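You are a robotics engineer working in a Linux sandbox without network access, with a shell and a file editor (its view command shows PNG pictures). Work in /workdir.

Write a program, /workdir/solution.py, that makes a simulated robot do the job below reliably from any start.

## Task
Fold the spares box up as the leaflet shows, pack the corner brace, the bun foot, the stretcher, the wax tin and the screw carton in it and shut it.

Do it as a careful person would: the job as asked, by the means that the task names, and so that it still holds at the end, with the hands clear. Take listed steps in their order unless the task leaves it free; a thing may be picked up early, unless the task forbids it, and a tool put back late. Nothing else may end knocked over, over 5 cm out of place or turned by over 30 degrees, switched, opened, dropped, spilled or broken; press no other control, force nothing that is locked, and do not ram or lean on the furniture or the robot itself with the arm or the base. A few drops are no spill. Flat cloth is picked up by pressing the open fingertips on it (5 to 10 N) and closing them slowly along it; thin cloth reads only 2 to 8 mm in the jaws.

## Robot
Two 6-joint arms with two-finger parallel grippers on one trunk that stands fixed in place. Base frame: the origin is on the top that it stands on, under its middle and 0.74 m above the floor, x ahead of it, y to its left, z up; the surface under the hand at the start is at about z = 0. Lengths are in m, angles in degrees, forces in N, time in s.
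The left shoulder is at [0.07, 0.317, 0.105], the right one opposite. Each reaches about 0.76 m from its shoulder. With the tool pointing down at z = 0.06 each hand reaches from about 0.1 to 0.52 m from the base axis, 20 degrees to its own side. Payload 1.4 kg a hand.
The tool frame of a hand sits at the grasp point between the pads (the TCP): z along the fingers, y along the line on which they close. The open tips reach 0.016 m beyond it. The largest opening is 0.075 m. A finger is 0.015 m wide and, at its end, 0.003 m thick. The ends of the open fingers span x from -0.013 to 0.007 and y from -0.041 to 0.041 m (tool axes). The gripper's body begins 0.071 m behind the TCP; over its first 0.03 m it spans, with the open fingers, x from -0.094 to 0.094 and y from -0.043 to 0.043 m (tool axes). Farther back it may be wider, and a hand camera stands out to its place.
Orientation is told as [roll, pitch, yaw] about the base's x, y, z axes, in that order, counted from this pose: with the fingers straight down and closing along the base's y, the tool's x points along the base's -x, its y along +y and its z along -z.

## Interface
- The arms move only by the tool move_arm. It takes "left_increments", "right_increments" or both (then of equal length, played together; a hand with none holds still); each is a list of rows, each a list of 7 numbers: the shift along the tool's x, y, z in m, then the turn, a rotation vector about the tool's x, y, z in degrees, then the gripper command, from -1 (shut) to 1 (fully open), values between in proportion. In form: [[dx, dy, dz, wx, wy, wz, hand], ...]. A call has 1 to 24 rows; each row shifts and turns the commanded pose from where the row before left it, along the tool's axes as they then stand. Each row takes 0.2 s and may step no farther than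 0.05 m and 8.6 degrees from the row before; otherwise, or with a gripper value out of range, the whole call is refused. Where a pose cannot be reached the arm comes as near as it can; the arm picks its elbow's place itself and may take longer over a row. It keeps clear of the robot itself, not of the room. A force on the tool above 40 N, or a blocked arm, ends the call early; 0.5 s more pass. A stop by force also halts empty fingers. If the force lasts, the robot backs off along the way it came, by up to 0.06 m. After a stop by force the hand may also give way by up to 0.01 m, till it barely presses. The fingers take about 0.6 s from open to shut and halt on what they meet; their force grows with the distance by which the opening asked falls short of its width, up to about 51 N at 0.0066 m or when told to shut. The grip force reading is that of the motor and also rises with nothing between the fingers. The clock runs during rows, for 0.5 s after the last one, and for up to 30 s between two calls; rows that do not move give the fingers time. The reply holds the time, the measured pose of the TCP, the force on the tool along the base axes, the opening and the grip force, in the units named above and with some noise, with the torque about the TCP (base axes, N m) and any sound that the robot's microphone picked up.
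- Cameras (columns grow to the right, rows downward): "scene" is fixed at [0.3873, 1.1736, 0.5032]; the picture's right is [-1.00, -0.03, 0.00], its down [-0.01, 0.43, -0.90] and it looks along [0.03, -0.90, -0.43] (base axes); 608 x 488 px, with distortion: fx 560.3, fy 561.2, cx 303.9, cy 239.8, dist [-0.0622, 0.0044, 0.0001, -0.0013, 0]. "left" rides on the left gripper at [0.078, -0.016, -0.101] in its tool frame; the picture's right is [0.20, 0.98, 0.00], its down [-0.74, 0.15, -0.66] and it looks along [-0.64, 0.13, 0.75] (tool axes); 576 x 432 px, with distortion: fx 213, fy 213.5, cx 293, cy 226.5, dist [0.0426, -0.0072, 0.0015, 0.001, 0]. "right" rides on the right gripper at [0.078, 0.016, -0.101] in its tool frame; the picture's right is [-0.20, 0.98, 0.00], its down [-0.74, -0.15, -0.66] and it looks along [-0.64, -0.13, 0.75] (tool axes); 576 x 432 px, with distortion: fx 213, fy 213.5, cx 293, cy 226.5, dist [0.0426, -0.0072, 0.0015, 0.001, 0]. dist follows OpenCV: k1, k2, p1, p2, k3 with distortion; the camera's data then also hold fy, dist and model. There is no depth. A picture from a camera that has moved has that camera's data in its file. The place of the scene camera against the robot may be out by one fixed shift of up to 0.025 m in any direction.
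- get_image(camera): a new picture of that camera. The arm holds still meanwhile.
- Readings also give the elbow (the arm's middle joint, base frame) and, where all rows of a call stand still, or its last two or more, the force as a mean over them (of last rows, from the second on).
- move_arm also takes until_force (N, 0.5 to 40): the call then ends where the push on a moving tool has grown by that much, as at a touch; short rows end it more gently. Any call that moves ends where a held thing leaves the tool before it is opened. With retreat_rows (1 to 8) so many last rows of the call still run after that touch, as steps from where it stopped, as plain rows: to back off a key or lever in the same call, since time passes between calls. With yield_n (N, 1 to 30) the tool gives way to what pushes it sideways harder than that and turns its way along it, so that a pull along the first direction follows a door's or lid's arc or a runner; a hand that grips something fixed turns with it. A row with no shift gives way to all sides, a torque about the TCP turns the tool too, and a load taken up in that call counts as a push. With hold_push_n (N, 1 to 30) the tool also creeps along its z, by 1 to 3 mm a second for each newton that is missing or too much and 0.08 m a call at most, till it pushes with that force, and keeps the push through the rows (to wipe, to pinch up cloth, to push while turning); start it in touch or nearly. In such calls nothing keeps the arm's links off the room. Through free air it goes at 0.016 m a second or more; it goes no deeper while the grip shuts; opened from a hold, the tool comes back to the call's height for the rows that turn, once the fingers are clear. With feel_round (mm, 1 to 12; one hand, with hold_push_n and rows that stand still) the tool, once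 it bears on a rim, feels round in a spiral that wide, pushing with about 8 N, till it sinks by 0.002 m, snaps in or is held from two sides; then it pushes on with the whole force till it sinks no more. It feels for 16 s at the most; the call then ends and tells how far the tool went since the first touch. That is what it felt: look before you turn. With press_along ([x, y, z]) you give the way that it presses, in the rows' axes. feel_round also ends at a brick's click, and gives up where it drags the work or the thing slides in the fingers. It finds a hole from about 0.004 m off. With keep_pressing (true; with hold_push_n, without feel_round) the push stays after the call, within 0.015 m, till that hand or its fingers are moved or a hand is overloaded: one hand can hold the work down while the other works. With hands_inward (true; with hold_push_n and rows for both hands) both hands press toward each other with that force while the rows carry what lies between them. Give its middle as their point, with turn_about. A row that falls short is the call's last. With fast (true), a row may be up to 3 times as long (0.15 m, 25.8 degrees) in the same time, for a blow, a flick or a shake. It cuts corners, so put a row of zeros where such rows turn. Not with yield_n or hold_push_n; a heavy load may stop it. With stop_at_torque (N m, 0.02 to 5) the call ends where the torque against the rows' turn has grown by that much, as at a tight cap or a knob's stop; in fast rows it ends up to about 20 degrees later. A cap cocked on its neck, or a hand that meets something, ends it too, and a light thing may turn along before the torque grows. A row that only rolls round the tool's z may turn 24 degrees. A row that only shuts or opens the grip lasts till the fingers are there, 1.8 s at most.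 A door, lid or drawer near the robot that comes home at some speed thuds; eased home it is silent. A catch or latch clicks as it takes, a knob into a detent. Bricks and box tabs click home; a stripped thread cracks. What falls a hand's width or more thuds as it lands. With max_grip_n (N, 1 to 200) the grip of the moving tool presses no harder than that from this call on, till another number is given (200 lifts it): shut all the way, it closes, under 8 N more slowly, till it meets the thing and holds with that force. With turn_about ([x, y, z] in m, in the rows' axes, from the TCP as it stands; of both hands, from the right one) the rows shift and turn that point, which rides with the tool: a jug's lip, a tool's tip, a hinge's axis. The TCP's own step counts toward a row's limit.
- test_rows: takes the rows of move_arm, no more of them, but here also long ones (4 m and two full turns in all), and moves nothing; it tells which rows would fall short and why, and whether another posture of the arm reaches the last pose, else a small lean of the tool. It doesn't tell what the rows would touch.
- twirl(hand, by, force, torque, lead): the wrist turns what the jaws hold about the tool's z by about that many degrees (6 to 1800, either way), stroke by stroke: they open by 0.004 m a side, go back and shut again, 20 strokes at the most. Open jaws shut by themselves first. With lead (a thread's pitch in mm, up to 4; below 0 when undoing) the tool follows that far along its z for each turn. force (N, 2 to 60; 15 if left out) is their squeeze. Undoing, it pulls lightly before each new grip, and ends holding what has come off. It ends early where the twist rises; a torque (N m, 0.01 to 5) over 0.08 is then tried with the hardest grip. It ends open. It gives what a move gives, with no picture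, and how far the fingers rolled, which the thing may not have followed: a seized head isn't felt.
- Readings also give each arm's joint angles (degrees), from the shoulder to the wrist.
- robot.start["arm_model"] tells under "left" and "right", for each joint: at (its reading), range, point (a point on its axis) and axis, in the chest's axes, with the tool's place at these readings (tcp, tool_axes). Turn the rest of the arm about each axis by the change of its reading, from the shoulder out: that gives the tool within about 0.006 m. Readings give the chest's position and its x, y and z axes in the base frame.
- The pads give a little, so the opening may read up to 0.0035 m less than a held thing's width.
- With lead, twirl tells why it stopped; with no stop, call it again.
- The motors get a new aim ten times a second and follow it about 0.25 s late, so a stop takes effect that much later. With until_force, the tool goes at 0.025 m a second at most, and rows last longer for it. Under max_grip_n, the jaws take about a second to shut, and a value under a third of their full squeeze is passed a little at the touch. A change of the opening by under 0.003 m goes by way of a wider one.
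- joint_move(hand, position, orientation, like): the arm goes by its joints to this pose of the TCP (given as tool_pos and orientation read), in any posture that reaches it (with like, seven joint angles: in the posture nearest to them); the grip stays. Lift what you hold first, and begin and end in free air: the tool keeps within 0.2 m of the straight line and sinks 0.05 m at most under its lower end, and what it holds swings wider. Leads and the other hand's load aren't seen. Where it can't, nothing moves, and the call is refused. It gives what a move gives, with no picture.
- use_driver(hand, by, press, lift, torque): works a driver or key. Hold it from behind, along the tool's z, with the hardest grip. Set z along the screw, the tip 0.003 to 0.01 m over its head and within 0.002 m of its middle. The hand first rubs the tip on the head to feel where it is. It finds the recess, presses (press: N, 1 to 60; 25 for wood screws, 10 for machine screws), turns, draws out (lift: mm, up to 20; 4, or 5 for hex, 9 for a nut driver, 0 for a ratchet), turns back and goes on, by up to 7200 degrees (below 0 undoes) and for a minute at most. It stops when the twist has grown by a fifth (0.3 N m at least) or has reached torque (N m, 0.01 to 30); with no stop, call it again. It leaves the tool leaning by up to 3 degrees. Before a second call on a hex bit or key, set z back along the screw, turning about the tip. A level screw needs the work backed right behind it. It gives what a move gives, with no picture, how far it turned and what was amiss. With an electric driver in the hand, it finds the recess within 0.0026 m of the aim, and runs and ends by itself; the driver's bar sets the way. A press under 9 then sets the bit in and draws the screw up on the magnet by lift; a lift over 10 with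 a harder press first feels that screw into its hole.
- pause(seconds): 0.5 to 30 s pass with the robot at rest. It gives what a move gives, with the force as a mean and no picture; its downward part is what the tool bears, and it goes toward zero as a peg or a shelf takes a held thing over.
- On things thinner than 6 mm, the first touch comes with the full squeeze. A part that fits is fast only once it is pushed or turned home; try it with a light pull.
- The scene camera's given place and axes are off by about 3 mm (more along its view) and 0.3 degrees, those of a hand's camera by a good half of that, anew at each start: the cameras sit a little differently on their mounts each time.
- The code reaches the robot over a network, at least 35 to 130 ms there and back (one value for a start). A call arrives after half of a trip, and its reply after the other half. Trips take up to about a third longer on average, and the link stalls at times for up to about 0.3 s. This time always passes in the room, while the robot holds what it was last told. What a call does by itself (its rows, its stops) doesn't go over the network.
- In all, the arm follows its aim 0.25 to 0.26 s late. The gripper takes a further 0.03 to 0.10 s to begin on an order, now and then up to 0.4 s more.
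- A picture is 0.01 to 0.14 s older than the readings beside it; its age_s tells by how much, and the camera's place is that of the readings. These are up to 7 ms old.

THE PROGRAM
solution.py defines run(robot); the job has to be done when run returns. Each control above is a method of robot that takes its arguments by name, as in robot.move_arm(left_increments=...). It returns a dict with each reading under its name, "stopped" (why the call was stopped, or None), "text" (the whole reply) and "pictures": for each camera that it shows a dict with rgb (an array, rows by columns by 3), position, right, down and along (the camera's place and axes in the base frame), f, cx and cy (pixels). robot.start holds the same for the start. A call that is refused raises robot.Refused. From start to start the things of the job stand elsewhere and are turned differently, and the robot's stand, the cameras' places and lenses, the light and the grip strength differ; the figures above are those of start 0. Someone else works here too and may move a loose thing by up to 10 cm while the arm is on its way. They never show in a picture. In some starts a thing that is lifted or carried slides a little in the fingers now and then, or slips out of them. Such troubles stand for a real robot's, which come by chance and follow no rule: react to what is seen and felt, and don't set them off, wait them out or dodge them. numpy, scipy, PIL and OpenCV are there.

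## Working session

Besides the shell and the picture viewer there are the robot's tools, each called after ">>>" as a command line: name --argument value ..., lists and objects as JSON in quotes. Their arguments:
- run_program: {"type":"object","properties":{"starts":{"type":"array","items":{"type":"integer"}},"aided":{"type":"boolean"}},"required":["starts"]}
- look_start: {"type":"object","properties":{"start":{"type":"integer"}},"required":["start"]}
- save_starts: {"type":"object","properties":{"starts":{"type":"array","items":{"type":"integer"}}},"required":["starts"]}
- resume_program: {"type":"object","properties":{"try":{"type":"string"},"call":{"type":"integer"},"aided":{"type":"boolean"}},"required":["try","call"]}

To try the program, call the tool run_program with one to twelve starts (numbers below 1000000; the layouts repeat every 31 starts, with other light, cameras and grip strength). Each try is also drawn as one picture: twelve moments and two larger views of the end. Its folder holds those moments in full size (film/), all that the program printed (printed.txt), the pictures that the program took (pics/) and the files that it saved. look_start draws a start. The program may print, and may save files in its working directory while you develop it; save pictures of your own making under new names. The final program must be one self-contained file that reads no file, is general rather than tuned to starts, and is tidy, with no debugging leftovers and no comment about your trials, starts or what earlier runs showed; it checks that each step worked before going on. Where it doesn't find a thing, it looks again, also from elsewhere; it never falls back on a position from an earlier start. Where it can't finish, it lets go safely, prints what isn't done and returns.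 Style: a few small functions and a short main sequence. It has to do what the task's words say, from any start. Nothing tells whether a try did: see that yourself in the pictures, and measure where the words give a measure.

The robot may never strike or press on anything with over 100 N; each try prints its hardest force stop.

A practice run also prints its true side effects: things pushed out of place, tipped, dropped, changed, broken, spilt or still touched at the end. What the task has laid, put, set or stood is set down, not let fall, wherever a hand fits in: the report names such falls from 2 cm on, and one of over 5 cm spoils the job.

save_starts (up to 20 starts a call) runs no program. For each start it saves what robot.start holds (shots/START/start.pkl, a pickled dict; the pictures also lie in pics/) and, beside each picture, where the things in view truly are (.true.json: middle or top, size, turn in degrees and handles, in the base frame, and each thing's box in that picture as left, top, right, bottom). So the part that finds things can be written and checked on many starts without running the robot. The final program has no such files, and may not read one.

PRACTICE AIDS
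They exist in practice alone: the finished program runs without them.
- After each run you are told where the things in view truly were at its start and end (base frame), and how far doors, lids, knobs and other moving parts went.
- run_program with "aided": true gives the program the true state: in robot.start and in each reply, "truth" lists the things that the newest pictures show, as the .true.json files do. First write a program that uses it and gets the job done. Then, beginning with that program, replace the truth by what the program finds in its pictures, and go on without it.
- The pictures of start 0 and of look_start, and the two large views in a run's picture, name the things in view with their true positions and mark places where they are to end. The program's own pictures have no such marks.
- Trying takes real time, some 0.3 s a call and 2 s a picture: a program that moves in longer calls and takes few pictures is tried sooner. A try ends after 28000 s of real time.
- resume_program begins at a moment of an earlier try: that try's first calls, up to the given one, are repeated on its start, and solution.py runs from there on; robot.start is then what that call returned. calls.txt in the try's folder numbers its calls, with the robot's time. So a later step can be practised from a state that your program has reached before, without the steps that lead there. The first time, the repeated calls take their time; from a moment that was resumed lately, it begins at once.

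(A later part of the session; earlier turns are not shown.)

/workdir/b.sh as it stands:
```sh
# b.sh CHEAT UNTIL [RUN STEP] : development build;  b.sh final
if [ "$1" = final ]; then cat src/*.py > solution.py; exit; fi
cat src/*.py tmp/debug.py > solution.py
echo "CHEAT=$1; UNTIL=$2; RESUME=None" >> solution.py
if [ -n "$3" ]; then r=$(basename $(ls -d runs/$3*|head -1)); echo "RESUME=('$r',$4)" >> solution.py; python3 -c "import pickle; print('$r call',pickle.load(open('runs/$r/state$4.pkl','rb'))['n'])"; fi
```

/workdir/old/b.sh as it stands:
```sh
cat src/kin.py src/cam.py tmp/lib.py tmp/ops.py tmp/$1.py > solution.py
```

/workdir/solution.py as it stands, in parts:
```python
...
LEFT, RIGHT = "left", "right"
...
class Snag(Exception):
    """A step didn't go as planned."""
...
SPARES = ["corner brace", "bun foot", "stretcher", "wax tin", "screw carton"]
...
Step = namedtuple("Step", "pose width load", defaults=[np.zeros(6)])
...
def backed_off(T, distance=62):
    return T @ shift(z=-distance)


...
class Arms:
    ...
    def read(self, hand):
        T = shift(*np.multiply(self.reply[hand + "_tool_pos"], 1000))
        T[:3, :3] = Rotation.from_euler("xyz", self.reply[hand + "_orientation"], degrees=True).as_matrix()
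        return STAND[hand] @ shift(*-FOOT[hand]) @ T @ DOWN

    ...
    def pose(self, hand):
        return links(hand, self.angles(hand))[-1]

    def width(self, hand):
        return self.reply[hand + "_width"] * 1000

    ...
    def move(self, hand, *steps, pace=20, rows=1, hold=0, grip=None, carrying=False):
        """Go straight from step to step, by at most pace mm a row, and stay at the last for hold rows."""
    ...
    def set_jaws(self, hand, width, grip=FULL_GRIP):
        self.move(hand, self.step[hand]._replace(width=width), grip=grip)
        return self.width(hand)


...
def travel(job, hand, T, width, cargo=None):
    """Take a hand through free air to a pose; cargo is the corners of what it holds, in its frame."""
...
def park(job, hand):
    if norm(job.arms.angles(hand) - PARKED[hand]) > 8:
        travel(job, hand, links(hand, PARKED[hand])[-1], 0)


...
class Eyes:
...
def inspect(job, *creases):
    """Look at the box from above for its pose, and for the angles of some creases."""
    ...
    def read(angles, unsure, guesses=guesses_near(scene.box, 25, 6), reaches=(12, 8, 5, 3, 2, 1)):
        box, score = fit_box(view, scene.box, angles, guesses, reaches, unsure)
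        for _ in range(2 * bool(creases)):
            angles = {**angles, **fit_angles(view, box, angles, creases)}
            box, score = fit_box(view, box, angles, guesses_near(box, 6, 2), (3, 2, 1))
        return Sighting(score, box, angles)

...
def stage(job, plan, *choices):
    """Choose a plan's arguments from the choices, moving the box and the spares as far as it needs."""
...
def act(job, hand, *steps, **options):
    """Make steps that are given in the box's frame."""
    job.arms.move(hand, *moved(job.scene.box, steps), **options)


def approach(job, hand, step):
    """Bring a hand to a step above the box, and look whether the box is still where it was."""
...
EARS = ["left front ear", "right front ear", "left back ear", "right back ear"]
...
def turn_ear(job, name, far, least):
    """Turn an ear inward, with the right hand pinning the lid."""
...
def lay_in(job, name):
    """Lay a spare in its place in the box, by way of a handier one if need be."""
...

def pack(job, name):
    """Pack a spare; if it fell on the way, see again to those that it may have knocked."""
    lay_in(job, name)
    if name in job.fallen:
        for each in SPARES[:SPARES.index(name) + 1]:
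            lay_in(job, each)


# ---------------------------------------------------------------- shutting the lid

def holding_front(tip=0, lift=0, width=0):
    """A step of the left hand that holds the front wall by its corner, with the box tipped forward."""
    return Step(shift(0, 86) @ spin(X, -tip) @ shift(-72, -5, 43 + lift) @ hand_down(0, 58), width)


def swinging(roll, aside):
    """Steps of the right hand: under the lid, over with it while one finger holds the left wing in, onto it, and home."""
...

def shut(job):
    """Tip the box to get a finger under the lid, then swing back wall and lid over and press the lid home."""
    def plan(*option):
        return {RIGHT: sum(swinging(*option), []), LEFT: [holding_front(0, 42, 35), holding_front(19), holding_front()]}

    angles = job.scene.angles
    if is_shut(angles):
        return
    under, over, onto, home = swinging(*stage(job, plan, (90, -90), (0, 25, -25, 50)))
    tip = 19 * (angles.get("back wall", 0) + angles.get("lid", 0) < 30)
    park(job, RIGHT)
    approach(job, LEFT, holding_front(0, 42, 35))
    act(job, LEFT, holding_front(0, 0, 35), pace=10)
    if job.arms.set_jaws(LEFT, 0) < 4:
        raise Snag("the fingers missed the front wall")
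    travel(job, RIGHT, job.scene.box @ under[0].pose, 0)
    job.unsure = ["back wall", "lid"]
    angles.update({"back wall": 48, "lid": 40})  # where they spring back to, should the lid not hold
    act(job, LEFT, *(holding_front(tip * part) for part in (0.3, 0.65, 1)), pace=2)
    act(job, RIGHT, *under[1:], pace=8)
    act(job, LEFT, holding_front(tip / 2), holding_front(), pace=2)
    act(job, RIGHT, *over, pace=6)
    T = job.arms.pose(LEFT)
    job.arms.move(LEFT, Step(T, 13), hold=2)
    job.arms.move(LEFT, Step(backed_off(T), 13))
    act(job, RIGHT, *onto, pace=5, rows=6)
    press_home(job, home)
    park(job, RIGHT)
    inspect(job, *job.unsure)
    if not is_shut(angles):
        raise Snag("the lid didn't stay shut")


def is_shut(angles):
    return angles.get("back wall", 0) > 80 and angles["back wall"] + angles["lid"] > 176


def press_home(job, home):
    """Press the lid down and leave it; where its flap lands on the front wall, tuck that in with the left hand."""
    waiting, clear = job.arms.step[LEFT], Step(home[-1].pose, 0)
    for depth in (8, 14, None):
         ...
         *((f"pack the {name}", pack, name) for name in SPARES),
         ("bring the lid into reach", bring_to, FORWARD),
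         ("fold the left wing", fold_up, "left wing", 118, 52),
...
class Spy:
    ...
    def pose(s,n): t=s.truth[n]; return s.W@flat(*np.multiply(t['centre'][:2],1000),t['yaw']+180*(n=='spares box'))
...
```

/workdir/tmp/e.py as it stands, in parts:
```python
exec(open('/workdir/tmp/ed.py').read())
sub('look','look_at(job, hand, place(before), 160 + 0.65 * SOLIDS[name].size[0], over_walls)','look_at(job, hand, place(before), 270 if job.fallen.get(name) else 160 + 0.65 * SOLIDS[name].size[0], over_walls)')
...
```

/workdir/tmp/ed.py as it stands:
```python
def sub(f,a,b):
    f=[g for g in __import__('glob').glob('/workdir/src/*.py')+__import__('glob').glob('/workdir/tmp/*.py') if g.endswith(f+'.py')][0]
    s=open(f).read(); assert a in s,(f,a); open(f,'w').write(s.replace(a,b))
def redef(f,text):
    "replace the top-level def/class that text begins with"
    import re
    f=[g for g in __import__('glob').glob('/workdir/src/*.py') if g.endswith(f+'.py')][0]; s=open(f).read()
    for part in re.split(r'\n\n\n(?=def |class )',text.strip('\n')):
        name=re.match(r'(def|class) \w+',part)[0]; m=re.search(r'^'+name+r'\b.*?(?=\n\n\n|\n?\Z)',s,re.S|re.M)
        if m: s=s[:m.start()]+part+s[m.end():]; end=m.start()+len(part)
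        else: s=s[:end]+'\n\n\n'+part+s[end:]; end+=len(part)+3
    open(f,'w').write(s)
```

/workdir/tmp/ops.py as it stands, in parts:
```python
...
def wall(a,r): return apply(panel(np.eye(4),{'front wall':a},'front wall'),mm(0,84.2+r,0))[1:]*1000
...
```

```bash
cd /workdir && cat > tmp/e3.py <<'E'
exec(open('/workdir/tmp/ed.py').read())
redef('80_pack','''def pack(job, name):
    """Pack a spare; if it fell on the way, see again to those that it may have knocked."""
    lay_in(job, name)
    if name in job.fallen:
        for each in SPARES[:SPARES.index(name) + 1]:
            lay_in(job, each)


def tuck_ears(job):
    """Fetching a fallen spare may have pushed a back ear out, where it would block the back wall."""
    for ear in EARS[2:] if job.fallen else []:
        inspect(job, ear)
        turn_ear(job, ear, 124, 82)
''')
sub('90_main','''         ("bring the lid into reach"''','''         ("see that the back ears are in", tuck_ears),
         ("bring the lid into reach"''')
redef('90_main','''def shut(job):
    """Hold the box by its front wall, swing back wall and lid over and press the lid home."""
    def plan(*option):
        return {RIGHT: sum(swinging(*option), []), LEFT: [holding_front(0, 42, 35), holding_front(19), holding_front()]}

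    if is_shut(job.scene.angles):
        return
    under, over, onto, home = swinging(*stage(job, plan, (90, -90), (0, 25, -25, 50)))
    park(job, RIGHT)
    approach(job, LEFT, holding_front(0, 42, 35))
    act(job, LEFT, holding_front(0, 0, 35), pace=10)
    if job.arms.set_jaws(LEFT, 0) < 4:
        raise Snag("the fingers missed the front wall")
    swing_over(job, under, over)
    T = job.arms.pose(LEFT)
    job.arms.move(LEFT, Step(T, 13), hold=2)
    job.arms.move(LEFT, Step(backed_off(T), 13))
    act(job, RIGHT, *onto, pace=5, rows=6)
    press_home(job, home)
    park(job, RIGHT)
    inspect(job, *job.unsure)
    if not is_shut(job.scene.angles):
        raise Snag("the lid didn't stay shut")


def swing_over(job, under, over):
    """Tip the box to get a finger under the lid, and lift that over; after a snag, draw the finger out from under it."""
    angles = job.scene.angles
    tip = 19 * (angles.get("back wall", 0) + angles.get("lid", 0) < 30)
    travel(job, RIGHT, job.scene.box @ under[0].pose, 0)
    job.unsure = ["back wall", "lid"]
    angles.update({"back wall": 48, "lid": 40})  # where they spring back to, should the lid not hold
    try:
        act(job, LEFT, *(holding_front(tip * part) for part in (0.3, 0.65, 1)), pace=2)
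        act(job, RIGHT, *under[1:], pace=8)
        act(job, LEFT, holding_front(tip / 2), holding_front(), pace=2)
        act(job, RIGHT, *over, pace=6)
    except Snag:
        job.arms.move(RIGHT, Step(backed_off(job.arms.pose(RIGHT), 85), job.arms.width(RIGHT)), pace=8)
        act(job, LEFT, holding_front(), rows=8)
        raise
''')
E
python3 tmp/e3.py; sh b.sh final; python3 -c "import solution"; python3 -m pyflakes solution.py 2>&1 | head; rm -rf tmp/src113; cp -r src tmp/src113
```

```text
python3.13: No module named pyflakes
```

>>> run_program --starts '[200,201,202,203,204,205,206,207,208,209,210,211]' --aided false

```text
start 200: the program ran to its end; ended at 1546 s after 612 calls; force stops 1, the hardest at 40 N; side effects: none; picture: runs/113_start200/film.png
truly, at the start (base frame, m): spares box middle [0.28, 0.282, 0.002], turned 147.0 degrees; corner brace middle [0.629, 0.548, 0.016], turned 54.0 degrees; spares box inside top [0.279, 0.281, 0.003], turned 147.0 degrees; bun foot middle [0.563, 0.352, 0.014], turned 56.0 degrees; stretcher middle [0.38, 0.543, 0.011], turned 132.0 degrees; wax tin middle [0.404, -0.233, 0.011], turned -46.0 degrees; screw carton middle [0.179, -0.224, 0.013], turned 120.0 degrees; spares box right front ear middle [0.234, 0.444, 0.002], turned to -0.0 degrees (shut 90.0, open 0.0); spares box right side middle [0.174, 0.352, 0.002], turned to 0.0 degrees (shut 90.0, open 0.0); tape measure middle [0.128, -0.141, 0.019], turned -49.0 degrees; spares box inner wall middle [0.371, 0.422, 0.002], turned to -0.0 degrees (shut 90.0, open 0.0); spares box wall top middle [0.356, 0.399, 0.002], turned to -0.0 degrees (shut 90.0, open 0.0); spares box front wall middle [0.34, 0.374, 0.002],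 turned to -0.0 degrees (shut 90.0, open 0.0); spares box right back ear middle [0.114, 0.26, 0.002], turned to 0.0 degrees (shut 90.0, open 0.0); spares box left lid wing middle [0.259, 0.036, 0.002], turned to 0.0 degrees (shut 90.0, open 0.0); spares box lid flap middle [0.109, 0.019, 0.002], turned to 0.0 degrees (shut 90.0, open 0.0)
truly, at the end (base frame, m): tape measure middle [0.128, -0.141, 0.019], turned -49.0 degrees; leaflet middle [0.503, 0.057, 0.133], turned -130.0 degrees; spares box right side middle [0.292, 0.361, 0.027], turned to 89.5 degrees (shut 90.0, open 0.0); spares box right lid wing middle [0.295, 0.356, 0.029], turned to 93.1 degrees (shut 90.0, open 0.0); spares box wall top middle [0.422, 0.366, 0.053], turned to 85.2 degrees (shut 90.0, open 0.0); spares box right back ear middle [0.267, 0.279, 0.027], turned to 90.5 degrees (shut 90.0, open 0.0); spares box front wall middle [0.424, 0.369, 0.027], turned to 89.5 degrees (shut 90.0, open 0.0); spares box inner wall middle [0.419, 0.363, 0.028], turned to 94.0 degrees (shut 90.0, open 0.0); spares box lid flap middle [0.415, 0.357, 0.025], turned to 98.5 degrees (shut 90.0, open 0.0); spares box lid middle [0.371, 0.297, 0.049], turned to 92.1 degrees (shut 90.0, open 0.0)
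truly, parts that move: spares box right front ear turns from 90 (shut) to 0 (open) degrees: -0 at the start, -13.4 to 137.4 on the way, 89.6 at the end; spares box right side turns from 90 (shut) to 0 (open) degrees: 0 at the start, 0 to 141.1 on the way, 89.5 at the end; spares box inner wall turns from 90 (shut) to 0 (open) degrees: -0 at the start, -0 to 122.4 on the way, 94 at the end; spares box wall top turns from 90 (shut) to 0 (open) degrees: -0 at the start, -1.7 to 91.6 on the way, 85.2 at the end; spares box front wall turns from 90 (shut) to 0 (open) degrees: -0 at the start, -0.7 to 90.8 on the way, 89.5 at the end; spares box right back ear turns from 90 (shut) to 0 (open) degrees: 0 at the start, -13.4 to 165.8 on the way, 90.5 at the end; spares box left lid wing turns from 90 (shut) to 0 (open) degrees: 0 at the start, 0 to 114.1 on the way, 87.9 at the end; spares box lid flap turns from 90 (shut) to 0 (open) degrees: 0 at the start, 0 to 170.1 on the way, 98.5 at the end
Trying again: the bun foot has moved.
Trying again: the left arm fell short (out of reach).
Trying again: the left arm fell short (stopped in row 4 (left hand): the force on the tool passed its limit at 40 N (the readings are from after the stop)).

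start 201: the program ran to its end; ended at 1386 s after 547 calls; force stops 0; side effects: none; picture: runs/113_start201/film.png
truly, at the start (base frame, m): spares box middle [0.333, 0.366, 0.002], turned 154.0 degrees; corner brace middle [0.617, 0.5, 0.016], turned -49.0 degrees; spares box inside top [0.332, 0.364, 0.003], turned 154.0 degrees; bun foot middle [0.583, 0.408, 0.014], turned 30.0 degrees; stretcher middle [0.548, 0.682, 0.011], turned -18.0 degrees; wax tin middle [0.346, -0.122, 0.011], turned -17.0 degrees; screw carton middle [0.142, -0.221, 0.013], turned 114.0 degrees; spares box right front ear middle [0.265, 0.52, 0.002], turned to -0.0 degrees (shut 90.0, open 0.0); spares box right side middle [0.218, 0.421, 0.002], turned to 0.0 degrees (shut 90.0, open 0.0); spares box right back ear middle [0.171, 0.322, 0.002], turned to 0.0 degrees (shut 90.0, open 0.0); tape measure middle [0.198, -0.071, 0.019], turned -49.0 degrees; spares box front wall middle [0.38, 0.465, 0.002], turned to -0.0 degrees (shut 90.0, open 0.0); spares box wall top middle [0.392, 0.491, 0.002], turned to -0.0 degrees (shut 90.0, open 0.0); spares box inner wall middle [0.405, 0.517, 0.002], turned to -0.0 degrees (shut 90.0, open 0.0); spares box back wall middle [0.285, 0.267, 0.002], turned to -0.0 degrees (shut 90.0, open 0.0); spares box right lid wing middle [0.133, 0.22, 0.002], turned to 0.0 degrees (shut 90.0, open 0.0)
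truly, at the end (base frame, m): spares box middle [0.373, 0.299, 0.002], turned 144.0 degrees; tape measure middle [0.198, -0.071, 0.019], turned -49.0 degrees; spares box right side middle [0.29, 0.358, 0.027], turned to 89.5 degrees (shut 90.0, open 0.0); spares box right lid wing middle [0.293, 0.353, 0.029], turned to 91.9 degrees (shut 90.0, open 0.0); spares box wall top middle [0.42, 0.365, 0.053], turned to 85.4 degrees (shut 90.0, open 0.0); spares box right back ear middle [0.266, 0.276, 0.027], turned to 90.1 degrees (shut 90.0, open 0.0); spares box front wall middle [0.422, 0.367, 0.027], turned to 89.5 degrees (shut 90.0, open 0.0); spares box inner wall middle [0.418, 0.362, 0.028], turned to 93.7 degrees (shut 90.0, open 0.0); spares box lid middle [0.37, 0.295, 0.049], turned to 92.3 degrees (shut 90.0, open 0.0)
truly, parts that move: spares box right front ear turns from 90 (shut) to 0 (open) degrees: -0 at the start, -15.9 to 136.1 on the way, 89.6 at the end; spares box right side turns from 90 (shut) to 0 (open) degrees: 0 at the start, 0 to 142 on the way, 89.5 at the end; spares box right back ear turns from 90 (shut) to 0 (open) degrees: 0 at the start, -15.9 to 167.8 on the way, 90.1 at the end; spares box front wall turns from 90 (shut) to 0 (open) degrees: -0 at the start, -0.3 to 90.8 on the way, 89.5 at the end; spares box wall top turns from 90 (shut) to 0 (open) degrees: -0 at the start, -2.1 to 91.6 on the way, 85.4 at the end; spares box inner wall turns from 90 (shut) to 0 (open) degrees: -0 at the start, -0 to 121.8 on the way, 93.7 at the end; spares box back wall turns from 90 (shut) to 0 (open) degrees: -0 at the start, -4.3 to 90.5 on the way, 90.5 at the end; spares box right lid wing turns from 90 (shut) to 0 (open) degrees: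 0 at the start, 0 to 160.6 on the way, 91.9 at the end
Trying again: the right arm fell short (out of reach).
Trying again: the flap stands at only 89 degrees.

start 202: the program ran to its end; ended at 1468 s after 587 calls; force stops 0; side effects: none; picture: runs/113_start202/film.png
truly, at the start (base frame, m): spares box middle [0.327, 0.323, 0.002], turned 136.0 degrees; corner brace middle [0.432, 0.62, 0.016], turned 57.0 degrees; spares box inside top [0.326, 0.322, 0.003], turned 136.0 degrees; bun foot middle [0.573, 0.447, 0.014], turned -69.0 degrees; stretcher middle [0.664, 0.566, 0.011], turned 175.0 degrees; wax tin middle [0.131, -0.165, 0.011], turned 68.0 degrees; screw carton middle [0.336, -0.186, 0.013], turned 56.0 degrees; spares box right side middle [0.236, 0.412, 0.002], turned to 0.0 degrees (shut 90.0, open 0.0); spares box right front ear middle [0.313, 0.49, 0.002], turned to -0.0 degrees (shut 90.0, open 0.0); spares box right back ear middle [0.16, 0.333, 0.002], turned to 0.0 degrees (shut 90.0, open 0.0); tape measure middle [0.198, -0.071, 0.019], turned -49.0 degrees; spares box front wall middle [0.404, 0.401, 0.002], turned to -0.0 degrees (shut 90.0, open 0.0); spares box wall top middle [0.424, 0.422, 0.002], turned to -0.0 degrees (shut 90.0, open 0.0); spares box right lid wing middle [0.091, 0.249, 0.002], turned to 0.0 degrees (shut 90.0, open 0.0); spares box inner wall middle [0.444, 0.442, 0.002], turned to -0.0 degrees (shut 90.0, open 0.0); spares box back wall middle [0.25, 0.244, 0.002], turned to -0.0 degrees (shut 90.0, open 0.0)
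truly, at the end (base frame, m): spares box middle [0.373, 0.307, 0.002], turned 143.0 degrees; tape measure middle [0.198, -0.071, 0.019], turned -49.0 degrees; spares box right side middle [0.292, 0.367, 0.027], turned to 89.5 degrees (shut 90.0, open 0.0); spares box right lid wing middle [0.295, 0.362, 0.029], turned to 92.3 degrees (shut 90.0, open 0.0); spares box wall top middle [0.422, 0.372, 0.053], turned to 85.1 degrees (shut 90.0, open 0.0); spares box right back ear middle [0.266, 0.286, 0.027], turned to 90.1 degrees (shut 90.0, open 0.0); spares box front wall middle [0.424, 0.374, 0.027], turned to 89.5 degrees (shut 90.0, open 0.0); spares box inner wall middle [0.419, 0.369, 0.028], turned to 94.0 degrees (shut 90.0, open 0.0); spares box lid middle [0.371, 0.303, 0.049], turned to 92.2 degrees (shut 90.0, open 0.0)
truly, parts that move: spares box right side turns from 90 (shut) to 0 (open) degrees: 0 at the start, 0 to 142.2 on the way, 89.5 at the end; spares box right front ear turns from 90 (shut) to 0 (open) degrees: -0 at the start, -16.7 to 136 on the way, 89.6 at the end; spares box right back ear turns from 90 (shut) to 0 (open) degrees: 0 at the start, -16.6 to 166 on the way, 90.1 at the end; spares box front wall turns from 90 (shut) to 0 (open) degrees: -0 at the start, -0.4 to 90.8 on the way, 89.5 at the end; spares box wall top turns from 90 (shut) to 0 (open) degrees: -0 at the start, -2 to 91.1 on the way, 85.1 at the end; spares box right lid wing turns from 90 (shut) to 0 (open) degrees: 0 at the start, 0 to 161.4 on the way, 92.3 at the end; spares box inner wall turns from 90 (shut) to 0 (open) degrees: -0 at the start, -0.1 to 121.7 on the way, 94 at the end; spares box back wall turns from 90 (shut) to 0 (open) degrees: -0 at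 the start, -4.6 to 90.5 on the way, 90.5 at the end
Trying again: it slipped from the fingers.

start 203: the program ran to its end; ended at 1277 s after 498 calls; force stops 0; side effects: none; picture: runs/113_start203/film.png
truly, at the start (base frame, m): spares box middle [0.316, 0.387, 0.002], turned 118.0 degrees; corner brace middle [0.635, 0.512, 0.016], turned 155.0 degrees; spares box inside top [0.315, 0.386, 0.003], turned 118.0 degrees; bun foot middle [0.658, 0.348, 0.014], turned -59.0 degrees; stretcher middle [0.565, 0.669, 0.011], turned 160.0 degrees; wax tin middle [0.27, -0.276, 0.011], turned -60.0 degrees; screw carton middle [0.366, -0.165, 0.013], turned 22.0 degrees; spares box right side middle [0.258, 0.5, 0.002], turned to 0.0 degrees (shut 90.0, open 0.0); spares box right back ear middle [0.161, 0.449, 0.002], turned to 0.0 degrees (shut 90.0, open 0.0); spares box right front ear middle [0.355, 0.55, 0.002], turned to -0.0 degrees (shut 90.0, open 0.0); tape measure middle [0.198, -0.071, 0.019], turned -49.0 degrees; spares box right lid wing middle [0.07, 0.39, 0.002], turned to 0.0 degrees (shut 90.0, open 0.0); spares box back wall middle [0.219, 0.336, 0.002], turned to -0.0 degrees (shut 90.0, open 0.0); spares box front wall middle [0.414, 0.438, 0.002], turned to -0.0 degrees (shut 90.0, open 0.0); spares box wall top middle [0.439, 0.451, 0.002], turned to -0.0 degrees (shut 90.0, open 0.0); spares box inner wall middle [0.465, 0.464, 0.002], turned to -0.0 degrees (shut 90.0, open 0.0)
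truly, at the end (base frame, m): spares box middle [0.393, 0.305, 0.002], turned 145.0 degrees; tape measure middle [0.198, -0.071, 0.019], turned -49.0 degrees; spares box right side middle [0.309, 0.363, 0.027], turned to 89.5 degrees (shut 90.0, open 0.0); spares box right lid wing middle [0.311, 0.359, 0.029], turned to 88.0 degrees (shut 90.0, open 0.0); spares box wall top middle [0.439, 0.372, 0.053], turned to 83.5 degrees (shut 90.0, open 0.0); spares box right back ear middle [0.287, 0.281, 0.027], turned to 90.5 degrees (shut 90.0, open 0.0); spares box front wall middle [0.441, 0.374, 0.027], turned to 89.5 degrees (shut 90.0, open 0.0); spares box inner wall middle [0.437, 0.369, 0.028], turned to 95.7 degrees (shut 90.0, open 0.0); spares box lid middle [0.39, 0.302, 0.049], turned to 92.0 degrees (shut 90.0, open 0.0); leaflet middle [0.569, 0.06, 0.133], turned -134.0 degrees
truly, parts that move: spares box right side turns from 90 (shut) to 0 (open) degrees: 0 at the start, 0 to 141 on the way, 89.5 at the end; spares box right back ear turns from 90 (shut) to 0 (open) degrees: 0 at the start, -13.3 to 165.7 on the way, 90.5 at the end; spares box right front ear turns from 90 (shut) to 0 (open) degrees: -0 at the start, -13.3 to 136.5 on the way, 89.6 at the end; spares box right lid wing turns from 90 (shut) to 0 (open) degrees: 0 at the start, 0 to 153.5 on the way, 88 at the end; spares box back wall turns from 90 (shut) to 0 (open) degrees: -0 at the start, -3.8 to 90.5 on the way, 90.5 at the end; spares box front wall turns from 90 (shut) to 0 (open) degrees: -0 at the start, -0.2 to 90.7 on the way, 89.5 at the end; spares box wall top turns from 90 (shut) to 0 (open) degrees: -0 at the start, -1.9 to 90 on the way, 83.5 at the end; spares box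 inner wall turns from 90 (shut) to 0 (open) degrees: -0 at the start, -0 to 123.2 on the way, 95.7 at the end

start 204: the program ran to its end; ended at 1348 s after 544 calls; force stops 1, the hardest at 40 N; side effects: none; picture: runs/113_start204/film.png
truly, at the start (base frame, m): spares box middle [0.293, 0.255, 0.002], turned 134.0 degrees; corner brace middle [0.356, 0.546, 0.016], turned 57.0 degrees; spares box inside top [0.292, 0.254, 0.003], turned 134.0 degrees; bun foot middle [0.495, 0.421, 0.014], turned -61.0 degrees; stretcher middle [0.56, 0.609, 0.011], turned 98.0 degrees; wax tin middle [0.33, -0.241, 0.011], turned 82.0 degrees; screw carton middle [0.256, -0.14, 0.013], turned -50.0 degrees; spares box right front ear middle [0.285, 0.423, 0.002], turned to -0.0 degrees (shut 90.0, open 0.0); spares box right side middle [0.205, 0.347, 0.002], turned to 0.0 degrees (shut 90.0, open 0.0); tape measure middle [0.128, -0.141, 0.019], turned -49.0 degrees; spares box right back ear middle [0.126, 0.271, 0.002], turned to 0.0 degrees (shut 90.0, open 0.0); leaflet middle [0.494, -0.009, 0.133], turned -138.0 degrees; spares box left lid wing middle [0.217, 0.02, 0.002], turned to 0.0 degrees (shut 90.0, open 0.0); spares box front wall middle [0.372, 0.331, 0.002], turned to -0.0 degrees (shut 90.0, open 0.0); spares box wall top middle [0.393, 0.351, 0.002], turned to -0.0 degrees (shut 90.0, open 0.0); spares box inner wall middle [0.414, 0.371, 0.002], turned to -0.0 degrees (shut 90.0, open 0.0)
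truly, at the end (base frame, m): tape measure middle [0.128, -0.141, 0.019], turned -49.0 degrees; leaflet middle [0.494, -0.009, 0.133], turned -138.0 degrees; spares box right side middle [0.288, 0.365, 0.027], turned to 89.5 degrees (shut 90.0, open 0.0); spares box right lid wing middle [0.291, 0.36, 0.029], turned to 92.2 degrees (shut 90.0, open 0.0); spares box wall top middle [0.417, 0.373, 0.053], turned to 88.0 degrees (shut 90.0, open 0.0); spares box right back ear middle [0.265, 0.283, 0.027], turned to 90.1 degrees (shut 90.0, open 0.0); spares box front wall middle [0.419, 0.376, 0.027], turned to 89.4 degrees (shut 90.0, open 0.0); spares box inner wall middle [0.415, 0.37, 0.028], turned to 91.2 degrees (shut 90.0, open 0.0); spares box lid middle [0.368, 0.303, 0.049], turned to 92.1 degrees (shut 90.0, open 0.0)
truly, parts that move: spares box right front ear turns from 90 (shut) to 0 (open) degrees: -0 at the start, -11.6 to 137.7 on the way, 89.6 at the end; spares box right side turns from 90 (shut) to 0 (open) degrees: 0 at the start, 0 to 140.2 on the way, 89.5 at the end; spares box right back ear turns from 90 (shut) to 0 (open) degrees: 0 at the start, -11.6 to 168.3 on the way, 90.1 at the end; spares box left lid wing turns from 90 (shut) to 0 (open) degrees: 0 at the start, 0 to 115.3 on the way, 87.9 at the end; spares box front wall turns from 90 (shut) to 0 (open) degrees: -0 at the start, -0.4 to 92.6 on the way, 89.4 at the end; spares box wall top turns from 90 (shut) to 0 (open) degrees: -0 at the start, -2 to 93.6 on the way, 88 at the end; spares box inner wall turns from 90 (shut) to 0 (open) degrees: -0 at the start, -0 to 122.2 on the way, 91.2 at the end; spares box back wall turns from 90 (shut) to 0 (open) degrees: -0 at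 the start, -2.5 to 90.5 on the way, 90.5 at the end
Trying again: the bun foot has moved.

start 205: the program ran to its end; ended at 1357 s after 544 calls; force stops 0; side effects: none; picture: runs/113_start205/film.png
truly, at the start (base frame, m): spares box middle [0.369, 0.358, 0.002], turned 125.0 degrees; corner brace middle [0.439, 0.61, 0.016], turned 141.0 degrees; spares box inside top [0.367, 0.357, 0.003], turned 125.0 degrees; bun foot middle [0.627, 0.382, 0.014], turned -153.0 degrees; stretcher middle [0.604, 0.623, 0.011], turned -160.0 degrees; wax tin middle [0.213, -0.214, 0.011], turned -5.0 degrees; screw carton middle [0.297, -0.156, 0.013], turned -67.0 degrees; spares box right back ear middle [0.207, 0.399, 0.002], turned to 0.0 degrees (shut 90.0, open 0.0); spares box right side middle [0.296, 0.462, 0.002], turned to 0.0 degrees (shut 90.0, open 0.0); spares box right lid wing middle [0.124, 0.329, 0.002], turned to 0.0 degrees (shut 90.0, open 0.0); tape measure middle [0.198, -0.071, 0.019], turned -49.0 degrees; spares box right front ear middle [0.387, 0.525, 0.002], turned to -0.0 degrees (shut 90.0, open 0.0); spares box back wall middle [0.279, 0.295, 0.002], turned to -0.0 degrees (shut 90.0, open 0.0); spares box lid middle [0.193, 0.235, 0.002], turned to 0.0 degrees (shut 90.0, open 0.0); spares box front wall middle [0.459, 0.42, 0.002], turned to -0.0 degrees (shut 90.0, open 0.0); spares box wall top middle [0.483, 0.437, 0.002], turned to -0.0 degrees (shut 90.0, open 0.0)
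truly, at the end (base frame, m): spares box middle [0.378, 0.305, 0.002], turned 146.0 degrees; tape measure middle [0.198, -0.071, 0.019], turned -49.0 degrees; spares box right side middle [0.294, 0.362, 0.027], turned to 89.5 degrees (shut 90.0, open 0.0); spares box right lid wing middle [0.297, 0.357, 0.029], turned to 92.6 degrees (shut 90.0, open 0.0); spares box wall top middle [0.423, 0.372, 0.053], turned to 83.7 degrees (shut 90.0, open 0.0); spares box right back ear middle [0.272, 0.28, 0.027], turned to 90.6 degrees (shut 90.0, open 0.0); leaflet middle [0.55, 0.078, 0.133], turned -140.0 degrees; spares box front wall middle [0.425, 0.375, 0.027], turned to 89.5 degrees (shut 90.0, open 0.0); spares box inner wall middle [0.421, 0.369, 0.028], turned to 95.4 degrees (shut 90.0, open 0.0); spares box lid middle [0.375, 0.301, 0.049], turned to 92.2 degrees (shut 90.0, open 0.0)
truly, parts that move: spares box right back ear turns from 90 (shut) to 0 (open) degrees: 0 at the start, -12.9 to 167.5 on the way, 90.6 at the end; spares box right side turns from 90 (shut) to 0 (open) degrees: 0 at the start, 0 to 140.8 on the way, 89.5 at the end; spares box right lid wing turns from 90 (shut) to 0 (open) degrees: 0 at the start, 0 to 162.1 on the way, 92.6 at the end; spares box right front ear turns from 90 (shut) to 0 (open) degrees: -0 at the start, -12.9 to 136.6 on the way, 89.6 at the end; spares box back wall turns from 90 (shut) to 0 (open) degrees: -0 at the start, -3 to 90.5 on the way, 90.5 at the end; spares box lid turns from 90 (shut) to 0 (open) degrees: 0 at the start, -0.5 to 92.2 on the way, 92.2 at the end; spares box front wall turns from 90 (shut) to 0 (open) degrees: -0 at the start, -0.2 to 91 on the way, 89.5 at the end; spares box wall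 top turns from 90 (shut) to 0 (open) degrees: -0 at the start, -2 to 90.7 on the way, 83.7 at the end
Trying again: the left side stands at only 75 degrees.

start 206: the program ran to its end; ended at 1443 s after 576 calls; force stops 2, the hardest at 40 N; side effects: none; picture: runs/113_start206/film.png
truly, at the start (base frame, m): spares box middle [0.287, 0.362, 0.002], turned 149.0 degrees; corner brace middle [0.55, 0.49, 0.016], turned 155.0 degrees; spares box inside top [0.286, 0.361, 0.003], turned 149.0 degrees; bun foot middle [0.669, 0.422, 0.014], turned 97.0 degrees; stretcher middle [0.454, 0.655, 0.011], turned -153.0 degrees; wax tin middle [0.372, -0.193, 0.011], turned -161.0 degrees; screw carton middle [0.356, -0.075, 0.013], turned 23.0 degrees; spares box right front ear middle [0.234, 0.522, 0.002], turned to -0.0 degrees (shut 90.0, open 0.0); spares box right side middle [0.178, 0.428, 0.002], turned to 0.0 degrees (shut 90.0, open 0.0); spares box front wall middle [0.343, 0.457, 0.002], turned to -0.0 degrees (shut 90.0, open 0.0); spares box wall top middle [0.358, 0.482, 0.002], turned to -0.0 degrees (shut 90.0, open 0.0); spares box right back ear middle [0.122, 0.334, 0.002], turned to 0.0 degrees (shut 90.0, open 0.0); tape measure middle [0.198, -0.071, 0.019], turned -49.0 degrees; spares box inner wall middle [0.372, 0.506, 0.002], turned to -0.0 degrees (shut 90.0, open 0.0); spares box back wall middle [0.231, 0.268, 0.002], turned to -0.0 degrees (shut 90.0, open 0.0); spares box right lid wing middle [0.075, 0.235, 0.002], turned to 0.0 degrees (shut 90.0, open 0.0)
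truly, at the end (base frame, m): spares box middle [0.38, 0.299, 0.002], turned 143.0 degrees; tape measure middle [0.198, -0.071, 0.019], turned -49.0 degrees; spares box right side middle [0.299, 0.36, 0.027], turned to 89.5 degrees (shut 90.0, open 0.0); spares box right lid wing middle [0.302, 0.355, 0.029], turned to 93.0 degrees (shut 90.0, open 0.0); spares box wall top middle [0.429, 0.364, 0.053], turned to 85.5 degrees (shut 90.0, open 0.0); spares box right back ear middle [0.274, 0.278, 0.027], turned to 90.6 degrees (shut 90.0, open 0.0); spares box front wall middle [0.431, 0.367, 0.027], turned to 89.5 degrees (shut 90.0, open 0.0); spares box inner wall middle [0.426, 0.361, 0.028], turned to 93.7 degrees (shut 90.0, open 0.0); spares box lid middle [0.378, 0.296, 0.049], turned to 92.2 degrees (shut 90.0, open 0.0)
truly, parts that move: spares box right front ear turns from 90 (shut) to 0 (open) degrees: -0 at the start, -18 to 136.2 on the way, 89.6 at the end; spares box right side turns from 90 (shut) to 0 (open) degrees: 0 at the start, 0 to 142.8 on the way, 89.5 at the end; spares box front wall turns from 90 (shut) to 0 (open) degrees: -0 at the start, -0.6 to 90.7 on the way, 89.5 at the end; spares box wall top turns from 90 (shut) to 0 (open) degrees: -0 at the start, -1.9 to 90.8 on the way, 85.5 at the end; spares box right back ear turns from 90 (shut) to 0 (open) degrees: 0 at the start, -18 to 167 on the way, 90.6 at the end; spares box inner wall turns from 90 (shut) to 0 (open) degrees: -0 at the start, -0 to 122.8 on the way, 93.7 at the end; spares box back wall turns from 90 (shut) to 0 (open) degrees: -0 at the start, -3.4 to 90.5 on the way, 90.5 at the end; spares box right lid wing turns from 90 (shut) to 0 (open) degrees: 0 at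 the start, 0 to 162.6 on the way, 93 at the end
Trying again: it slipped from the fingers.
Trying again: the flap stands at only 75 degrees.

start 207: the program ran to its end; ended at 1372 s after 543 calls; force stops 0; side effects: none; picture: runs/113_start207/film.png
truly, at the start (base frame, m): spares box middle [0.264, 0.258, 0.002], turned 133.0 degrees; corner brace middle [0.451, 0.529, 0.016], turned -137.0 degrees; spares box inside top [0.263, 0.256, 0.003], turned 133.0 degrees; bun foot middle [0.519, 0.364, 0.014], turned -153.0 degrees; stretcher middle [0.639, 0.396, 0.011], turned -38.0 degrees; wax tin middle [0.268, -0.306, 0.011], turned 73.0 degrees; screw carton middle [0.243, -0.132, 0.013], turned -133.0 degrees; spares box right front ear middle [0.258, 0.426, 0.002], turned to -0.0 degrees (shut 90.0, open 0.0); tape measure middle [0.128, -0.141, 0.019], turned -49.0 degrees; spares box right side middle [0.178, 0.351, 0.002], turned to 0.0 degrees (shut 90.0, open 0.0); spares box inner wall middle [0.386, 0.371, 0.002], turned to -0.0 degrees (shut 90.0, open 0.0); spares box left lid wing middle [0.185, 0.024, 0.002], turned to 0.0 degrees (shut 90.0, open 0.0); spares box wall top middle [0.366, 0.352, 0.002], turned to -0.0 degrees (shut 90.0, open 0.0); spares box front wall middle [0.345, 0.332, 0.002], turned to -0.0 degrees (shut 90.0, open 0.0); spares box right back ear middle [0.098, 0.276, 0.002], turned to 0.0 degrees (shut 90.0, open 0.0); spares box left back ear middle [0.271, 0.09, 0.002], turned to 0.0 degrees (shut 90.0, open 0.0)
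truly, at the end (base frame, m): spares box middle [0.384, 0.298, 0.002], turned 144.0 degrees; tape measure middle [0.128, -0.141, 0.019], turned -49.0 degrees; spares box right side middle [0.302, 0.358, 0.027], turned to 89.5 degrees (shut 90.0, open 0.0); spares box right lid wing middle [0.305, 0.353, 0.029], turned to 93.4 degrees (shut 90.0, open 0.0); leaflet middle [0.507, 0.072, 0.133], turned -133.0 degrees; spares box wall top middle [0.432, 0.363, 0.053], turned to 82.6 degrees (shut 90.0, open 0.0); spares box right back ear middle [0.277, 0.276, 0.027], turned to 90.2 degrees (shut 90.0, open 0.0); spares box front wall middle [0.433, 0.366, 0.027], turned to 89.5 degrees (shut 90.0, open 0.0); spares box inner wall middle [0.429, 0.36, 0.028], turned to 96.5 degrees (shut 90.0, open 0.0); spares box lid middle [0.381, 0.294, 0.049], turned to 92.0 degrees (shut 90.0, open 0.0)
truly, parts that move: spares box right front ear turns from 90 (shut) to 0 (open) degrees: -0 at the start, -7 to 136.1 on the way, 89.6 at the end; spares box right side turns from 90 (shut) to 0 (open) degrees: 0 at the start, 0 to 138 on the way, 89.5 at the end; spares box inner wall turns from 90 (shut) to 0 (open) degrees: -0 at the start, -0 to 122.5 on the way, 96.5 at the end; spares box left lid wing turns from 90 (shut) to 0 (open) degrees: 0 at the start, 0 to 114.6 on the way, 87.9 at the end; spares box wall top turns from 90 (shut) to 0 (open) degrees: -0 at the start, -1.7 to 88.8 on the way, 82.6 at the end; spares box front wall turns from 90 (shut) to 0 (open) degrees: -0 at the start, -0.4 to 91.7 on the way, 89.5 at the end; spares box right back ear turns from 90 (shut) to 0 (open) degrees: 0 at the start, -7 to 168.1 on the way, 90.2 at the end; spares box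 left back ear turns from 90 (shut) to 0 (open) degrees: 0 at the start, -17.3 to 161.7 on the way, 90 at the end

start 208: the program ran to its end; ended at 1486 s after 581 calls; force stops 0; side effects: none; picture: runs/113_start208/film.png
truly, at the start (base frame, m): spares box middle [0.351, 0.346, 0.002], turned 121.0 degrees; corner brace middle [0.398, 0.599, 0.016], turned 156.0 degrees; spares box inside top [0.35, 0.345, 0.003], turned 121.0 degrees; bun foot middle [0.609, 0.471, 0.014], turned -88.0 degrees; stretcher middle [0.645, 0.667, 0.011], turned -4.0 degrees; wax tin middle [0.333, -0.102, 0.011], turned -61.0 degrees; screw carton middle [0.106, -0.125, 0.013], turned 75.0 degrees; spares box right side middle [0.285, 0.454, 0.002], turned to 0.0 degrees (shut 90.0, open 0.0); spares box right front ear middle [0.379, 0.511, 0.002], turned to -0.0 degrees (shut 90.0, open 0.0); spares box right back ear middle [0.192, 0.397, 0.002], turned to 0.0 degrees (shut 90.0, open 0.0); tape measure middle [0.198, -0.071, 0.019], turned -49.0 degrees; spares box right lid wing middle [0.105, 0.332, 0.002], turned to 0.0 degrees (shut 90.0, open 0.0); spares box front wall middle [0.445, 0.403, 0.002], turned to -0.0 degrees (shut 90.0, open 0.0); spares box back wall middle [0.257, 0.288, 0.002], turned to -0.0 degrees (shut 90.0, open 0.0); spares box inner wall middle [0.494, 0.433, 0.002], turned to -0.0 degrees (shut 90.0, open 0.0); spares box lid middle [0.168, 0.234, 0.002], turned to 0.0 degrees (shut 90.0, open 0.0)
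truly, at the end (base frame, m): spares box middle [0.387, 0.3, 0.002], turned 145.0 degrees; tape measure middle [0.198, -0.071, 0.019], turned -49.0 degrees; spares box right side middle [0.304, 0.358, 0.027], turned to 89.5 degrees (shut 90.0, open 0.0); spares box right lid wing middle [0.308, 0.353, 0.029], turned to 94.7 degrees (shut 90.0, open 0.0); spares box wall top middle [0.434, 0.366, 0.053], turned to 87.9 degrees (shut 90.0, open 0.0); spares box right back ear middle [0.28, 0.276, 0.027], turned to 90.0 degrees (shut 90.0, open 0.0); spares box front wall middle [0.435, 0.368, 0.027], turned to 89.4 degrees (shut 90.0, open 0.0); spares box inner wall middle [0.431, 0.363, 0.028], turned to 91.3 degrees (shut 90.0, open 0.0); spares box lid middle [0.384, 0.296, 0.049], turned to 92.2 degrees (shut 90.0, open 0.0)
truly, parts that move: spares box right side turns from 90 (shut) to 0 (open) degrees: 0 at the start, 0 to 142.1 on the way, 89.5 at the end; spares box right front ear turns from 90 (shut) to 0 (open) degrees: -0 at the start, -16.3 to 136.5 on the way, 89.6 at the end; spares box right back ear turns from 90 (shut) to 0 (open) degrees: 0 at the start, -16.2 to 167.9 on the way, 90 at the end; spares box right lid wing turns from 90 (shut) to 0 (open) degrees: 0 at the start, 0 to 164.4 on the way, 94.7 at the end; spares box front wall turns from 90 (shut) to 0 (open) degrees: -0 at the start, -0.4 to 92.7 on the way, 89.4 at the end; spares box back wall turns from 90 (shut) to 0 (open) degrees: -0 at the start, -5 to 90.5 on the way, 90.5 at the end; spares box inner wall turns from 90 (shut) to 0 (open) degrees: -0 at the start, -0.1 to 122.1 on the way, 91.3 at the end; spares box lid turns from 90 (shut) to 0 (open) degrees: 0 at the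 start, -0.5 to 92.2 on the way, 92.2 at the end
Trying again: it slipped from the fingers.
Trying again: the flap stands at only 75 degrees.

start 209: the program ran to its end; ended at 1424 s after 558 calls; force stops 1, the hardest at 40 N; side effects: none; picture: runs/113_start209/film.png
truly, at the start (base frame, m): spares box middle [0.352, 0.296, 0.002], turned 102.0 degrees; corner brace middle [0.404, 0.62, 0.016], turned -112.0 degrees; spares box inside top [0.351, 0.296, 0.003], turned 102.0 degrees; bun foot middle [0.684, 0.34, 0.014], turned -65.0 degrees; stretcher middle [0.69, 0.533, 0.011], turned 146.0 degrees; wax tin middle [0.138, -0.152, 0.011], turned -59.0 degrees; screw carton middle [0.316, -0.126, 0.013], turned -87.0 degrees; spares box right back ear middle [0.219, 0.398, 0.002], turned to 0.0 degrees (shut 90.0, open 0.0); tape measure middle [0.198, -0.071, 0.019], turned -49.0 degrees; spares box right side middle [0.326, 0.421, 0.002], turned to 0.0 degrees (shut 90.0, open 0.0); spares box right lid wing middle [0.116, 0.366, 0.002], turned to 0.0 degrees (shut 90.0, open 0.0); spares box right front ear middle [0.434, 0.443, 0.002], turned to -0.0 degrees (shut 90.0, open 0.0); spares box back wall middle [0.245, 0.274, 0.002], turned to -0.0 degrees (shut 90.0, open 0.0); spares box lid middle [0.143, 0.252, 0.002], turned to 0.0 degrees (shut 90.0, open 0.0); leaflet middle [0.553, 0.065, 0.133], turned -131.0 degrees; spares box front wall middle [0.46, 0.319, 0.002], turned to -0.0 degrees (shut 90.0, open 0.0)
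truly, at the end (base frame, m): spares box middle [0.378, 0.307, 0.002], turned 145.0 degrees; tape measure middle [0.198, -0.071, 0.019], turned -49.0 degrees; spares box right side middle [0.295, 0.365, 0.027], turned to 89.5 degrees (shut 90.0, open 0.0); spares box right lid wing middle [0.298, 0.36, 0.029], turned to 91.8 degrees (shut 90.0, open 0.0); spares box wall top middle [0.424, 0.373, 0.053], turned to 84.4 degrees (shut 90.0, open 0.0); spares box right back ear middle [0.272, 0.283, 0.027], turned to 90.3 degrees (shut 90.0, open 0.0); spares box front wall middle [0.426, 0.376, 0.027], turned to 89.5 degrees (shut 90.0, open 0.0); spares box inner wall middle [0.422, 0.37, 0.028], turned to 94.7 degrees (shut 90.0, open 0.0); spares box lid middle [0.375, 0.303, 0.049], turned to 92.2 degrees (shut 90.0, open 0.0); leaflet middle [0.553, 0.065, 0.133], turned -131.0 degrees
truly, parts that move: spares box right back ear turns from 90 (shut) to 0 (open) degrees: 0 at the start, -29.9 to 170 on the way, 90.3 at the end; spares box right side turns from 90 (shut) to 0 (open) degrees: 0 at the start, 0 to 149.1 on the way, 89.5 at the end; spares box right lid wing turns from 90 (shut) to 0 (open) degrees: 0 at the start, 0 to 161.1 on the way, 91.8 at the end; spares box right front ear turns from 90 (shut) to 0 (open) degrees: -0 at the start, -29.6 to 136.4 on the way, 89.6 at the end; spares box back wall turns from 90 (shut) to 0 (open) degrees: -0 at the start, -3.4 to 90.5 on the way, 90.5 at the end; spares box lid turns from 90 (shut) to 0 (open) degrees: 0 at the start, -0.5 to 92.2 on the way, 92.2 at the end; spares box front wall turns from 90 (shut) to 0 (open) degrees: -0 at the start, -0.9 to 91.5 on the way, 89.5 at the end; spares box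 lid flap turns from 90 (shut) to 0 (open) degrees: 0 at the start, 0 to 172 on the way, 99.9 at the end
Trying again: the left arm fell short (stopped in row 8 (left hand): the force on the tool passed its limit at 40 N (the readings are from after the stop)).
Trying again: the flap stands at only 93 degrees.

start 210: the program ran to its end; ended at 1335 s after 539 calls; force stops 2, the hardest at 40 N; side effects: none; picture: runs/113_start210/film.png
truly, at the start (base frame, m): spares box middle [0.325, 0.311, 0.002], turned 119.0 degrees; corner brace middle [0.514, 0.538, 0.016], turned 73.0 degrees; spares box inside top [0.324, 0.311, 0.003], turned 119.0 degrees; bun foot middle [0.619, 0.445, 0.014], turned 87.0 degrees; stretcher middle [0.74, 0.476, 0.011], turned -43.0 degrees; wax tin middle [0.236, -0.263, 0.011], turned -138.0 degrees; screw carton middle [0.301, -0.127, 0.013], turned -149.0 degrees; spares box right side middle [0.264, 0.423, 0.002], turned to 0.0 degrees (shut 90.0, open 0.0); spares box right front ear middle [0.36, 0.476, 0.002], turned to -0.0 degrees (shut 90.0, open 0.0); tape measure middle [0.198, -0.071, 0.019], turned -49.0 degrees; spares box right back ear middle [0.168, 0.37, 0.002], turned to 0.0 degrees (shut 90.0, open 0.0); spares box right lid wing middle [0.078, 0.308, 0.002], turned to 0.0 degrees (shut 90.0, open 0.0); spares box front wall middle [0.421, 0.365, 0.002], turned to -0.0 degrees (shut 90.0, open 0.0); spares box wall top middle [0.446, 0.379, 0.002], turned to -0.0 degrees (shut 90.0, open 0.0); spares box inner wall middle [0.471, 0.392, 0.002], turned to -0.0 degrees (shut 90.0, open 0.0); spares box back wall middle [0.229, 0.258, 0.002], turned to -0.0 degrees (shut 90.0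, open 0.0)
truly, at the end (base frame, m): spares box middle [0.387, 0.302, 0.002], turned 144.0 degrees; tape measure middle [0.198, -0.071, 0.019], turned -49.0 degrees; spares box right side middle [0.305, 0.361, 0.027], turned to 89.5 degrees (shut 90.0, open 0.0); spares box right lid wing middle [0.308, 0.357, 0.029], turned to 91.3 degrees (shut 90.0, open 0.0); spares box wall top middle [0.435, 0.367, 0.053], turned to 84.7 degrees (shut 90.0, open 0.0); spares box right back ear middle [0.28, 0.279, 0.027], turned to 90.3 degrees (shut 90.0, open 0.0); spares box front wall middle [0.437, 0.37, 0.027], turned to 89.5 degrees (shut 90.0, open 0.0); spares box inner wall middle [0.432, 0.364, 0.028], turned to 94.5 degrees (shut 90.0, open 0.0); spares box lid middle [0.384, 0.298, 0.049], turned to 92.2 degrees (shut 90.0, open 0.0)
truly, parts that move: spares box right side turns from 90 (shut) to 0 (open) degrees: 0 at the start, 0 to 140.3 on the way, 89.5 at the end; spares box right front ear turns from 90 (shut) to 0 (open) degrees: -0 at the start, -11.9 to 137 on the way, 89.6 at the end; spares box right back ear turns from 90 (shut) to 0 (open) degrees: 0 at the start, -11.9 to 165.9 on the way, 90.3 at the end; spares box right lid wing turns from 90 (shut) to 0 (open) degrees: 0 at the start, 0 to 159.8 on the way, 91.3 at the end; spares box front wall turns from 90 (shut) to 0 (open) degrees: -0 at the start, -0.4 to 92.4 on the way, 89.5 at the end; spares box wall top turns from 90 (shut) to 0 (open) degrees: -0 at the start, -2 to 89.6 on the way, 84.7 at the end; spares box inner wall turns from 90 (shut) to 0 (open) degrees: -0 at the start, -0 to 122.5 on the way, 94.5 at the end; spares box back wall turns from 90 (shut) to 0 (open) degrees: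 -0 at the start, -1.7 to 90.5 on the way, 90.5 at the end
Trying again: the left arm fell short (stopped in row 3 (left hand): the force on the tool passed its limit at 40 N (the readings are from after the stop)).

start 211: the program ran to its end; ended at 1454 s after 576 calls; force stops 1, the hardest at 40 N; side effects: none; picture: runs/113_start211/film.png
truly, at the start (base frame, m): spares box middle [0.315, 0.393, 0.002], turned 175.0 degrees; corner brace middle [0.381, 0.616, 0.016], turned 173.0 degrees; spares box inside top [0.314, 0.391, 0.003], turned 175.0 degrees; bun foot middle [0.552, 0.462, 0.014], turned 127.0 degrees; stretcher middle [0.649, 0.529, 0.011], turned -13.0 degrees; wax tin middle [0.375, -0.265, 0.011], turned 153.0 degrees; screw carton middle [0.276, -0.019, 0.013], turned 86.0 degrees; spares box right front ear middle [0.198, 0.514, 0.002], turned to -0.0 degrees (shut 90.0, open 0.0); spares box right side middle [0.188, 0.404, 0.002], turned to 0.0 degrees (shut 90.0, open 0.0); spares box wall top middle [0.327, 0.531, 0.002], turned to -0.0 degrees (shut 90.0, open 0.0); spares box front wall middle [0.324, 0.502, 0.002], turned to -0.0 degrees (shut 90.0, open 0.0); spares box inner wall middle [0.329, 0.559, 0.002], turned to -0.0 degrees (shut 90.0, open 0.0); spares box right back ear middle [0.178, 0.295, 0.002], turned to 0.0 degrees (shut 90.0, open 0.0); spares box back wall middle [0.305, 0.284, 0.002], turned to -0.0 degrees (shut 90.0, open 0.0); spares box left front ear middle [0.451, 0.491, 0.002], turned to -0.0 degrees (shut 90.0, open 0.0); spares box left side middle [0.441, 0.382, 0.002], turned to 0.0 degrees (shut 90.0, open 0.0)
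truly, at the end (base frame, m): spares box middle [0.385, 0.299, 0.002], turned 144.0 degrees; tape measure middle [0.198, -0.071, 0.019], turned -49.0 degrees; spares box right side middle [0.304, 0.359, 0.027], turned to 89.5 degrees (shut 90.0, open 0.0); spares box right lid wing middle [0.306, 0.355, 0.029], turned to 90.4 degrees (shut 90.0, open 0.0); spares box wall top middle [0.433, 0.364, 0.053], turned to 87.2 degrees (shut 90.0, open 0.0); spares box right back ear middle [0.279, 0.278, 0.027], turned to 90.1 degrees (shut 90.0, open 0.0); spares box front wall middle [0.435, 0.367, 0.027], turned to 89.4 degrees (shut 90.0, open 0.0); spares box inner wall middle [0.431, 0.361, 0.028], turned to 91.9 degrees (shut 90.0, open 0.0); spares box lid middle [0.383, 0.295, 0.049], turned to 92.2 degrees (shut 90.0, open 0.0)
truly, parts that move: spares box right front ear turns from 90 (shut) to 0 (open) degrees: -0 at the start, -17.2 to 136 on the way, 89.6 at the end; spares box right side turns from 90 (shut) to 0 (open) degrees: 0 at the start, 0 to 142.4 on the way, 89.5 at the end; spares box wall top turns from 90 (shut) to 0 (open) degrees: -0 at the start, -2.1 to 92.8 on the way, 87.2 at the end; spares box front wall turns from 90 (shut) to 0 (open) degrees: -0 at the start, -0.4 to 91 on the way, 89.4 at the end; spares box inner wall turns from 90 (shut) to 0 (open) degrees: -0 at the start, -0.1 to 124.2 on the way, 91.9 at the end; spares box right back ear turns from 90 (shut) to 0 (open) degrees: 0 at the start, -17.1 to 166.5 on the way, 90.1 at the end; spares box back wall turns from 90 (shut) to 0 (open) degrees: -0 at the start, -3.6 to 90.5 on the way, 90.5 at the end; spares box left front ear turns from 90 (shut) to 0 (open) degrees: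 -0 at the start, -16.4 to 137.3 on the way, 89.6 at the end
Trying again: the bun foot has moved.
Trying again: the flap stands at only 84 degrees.
```

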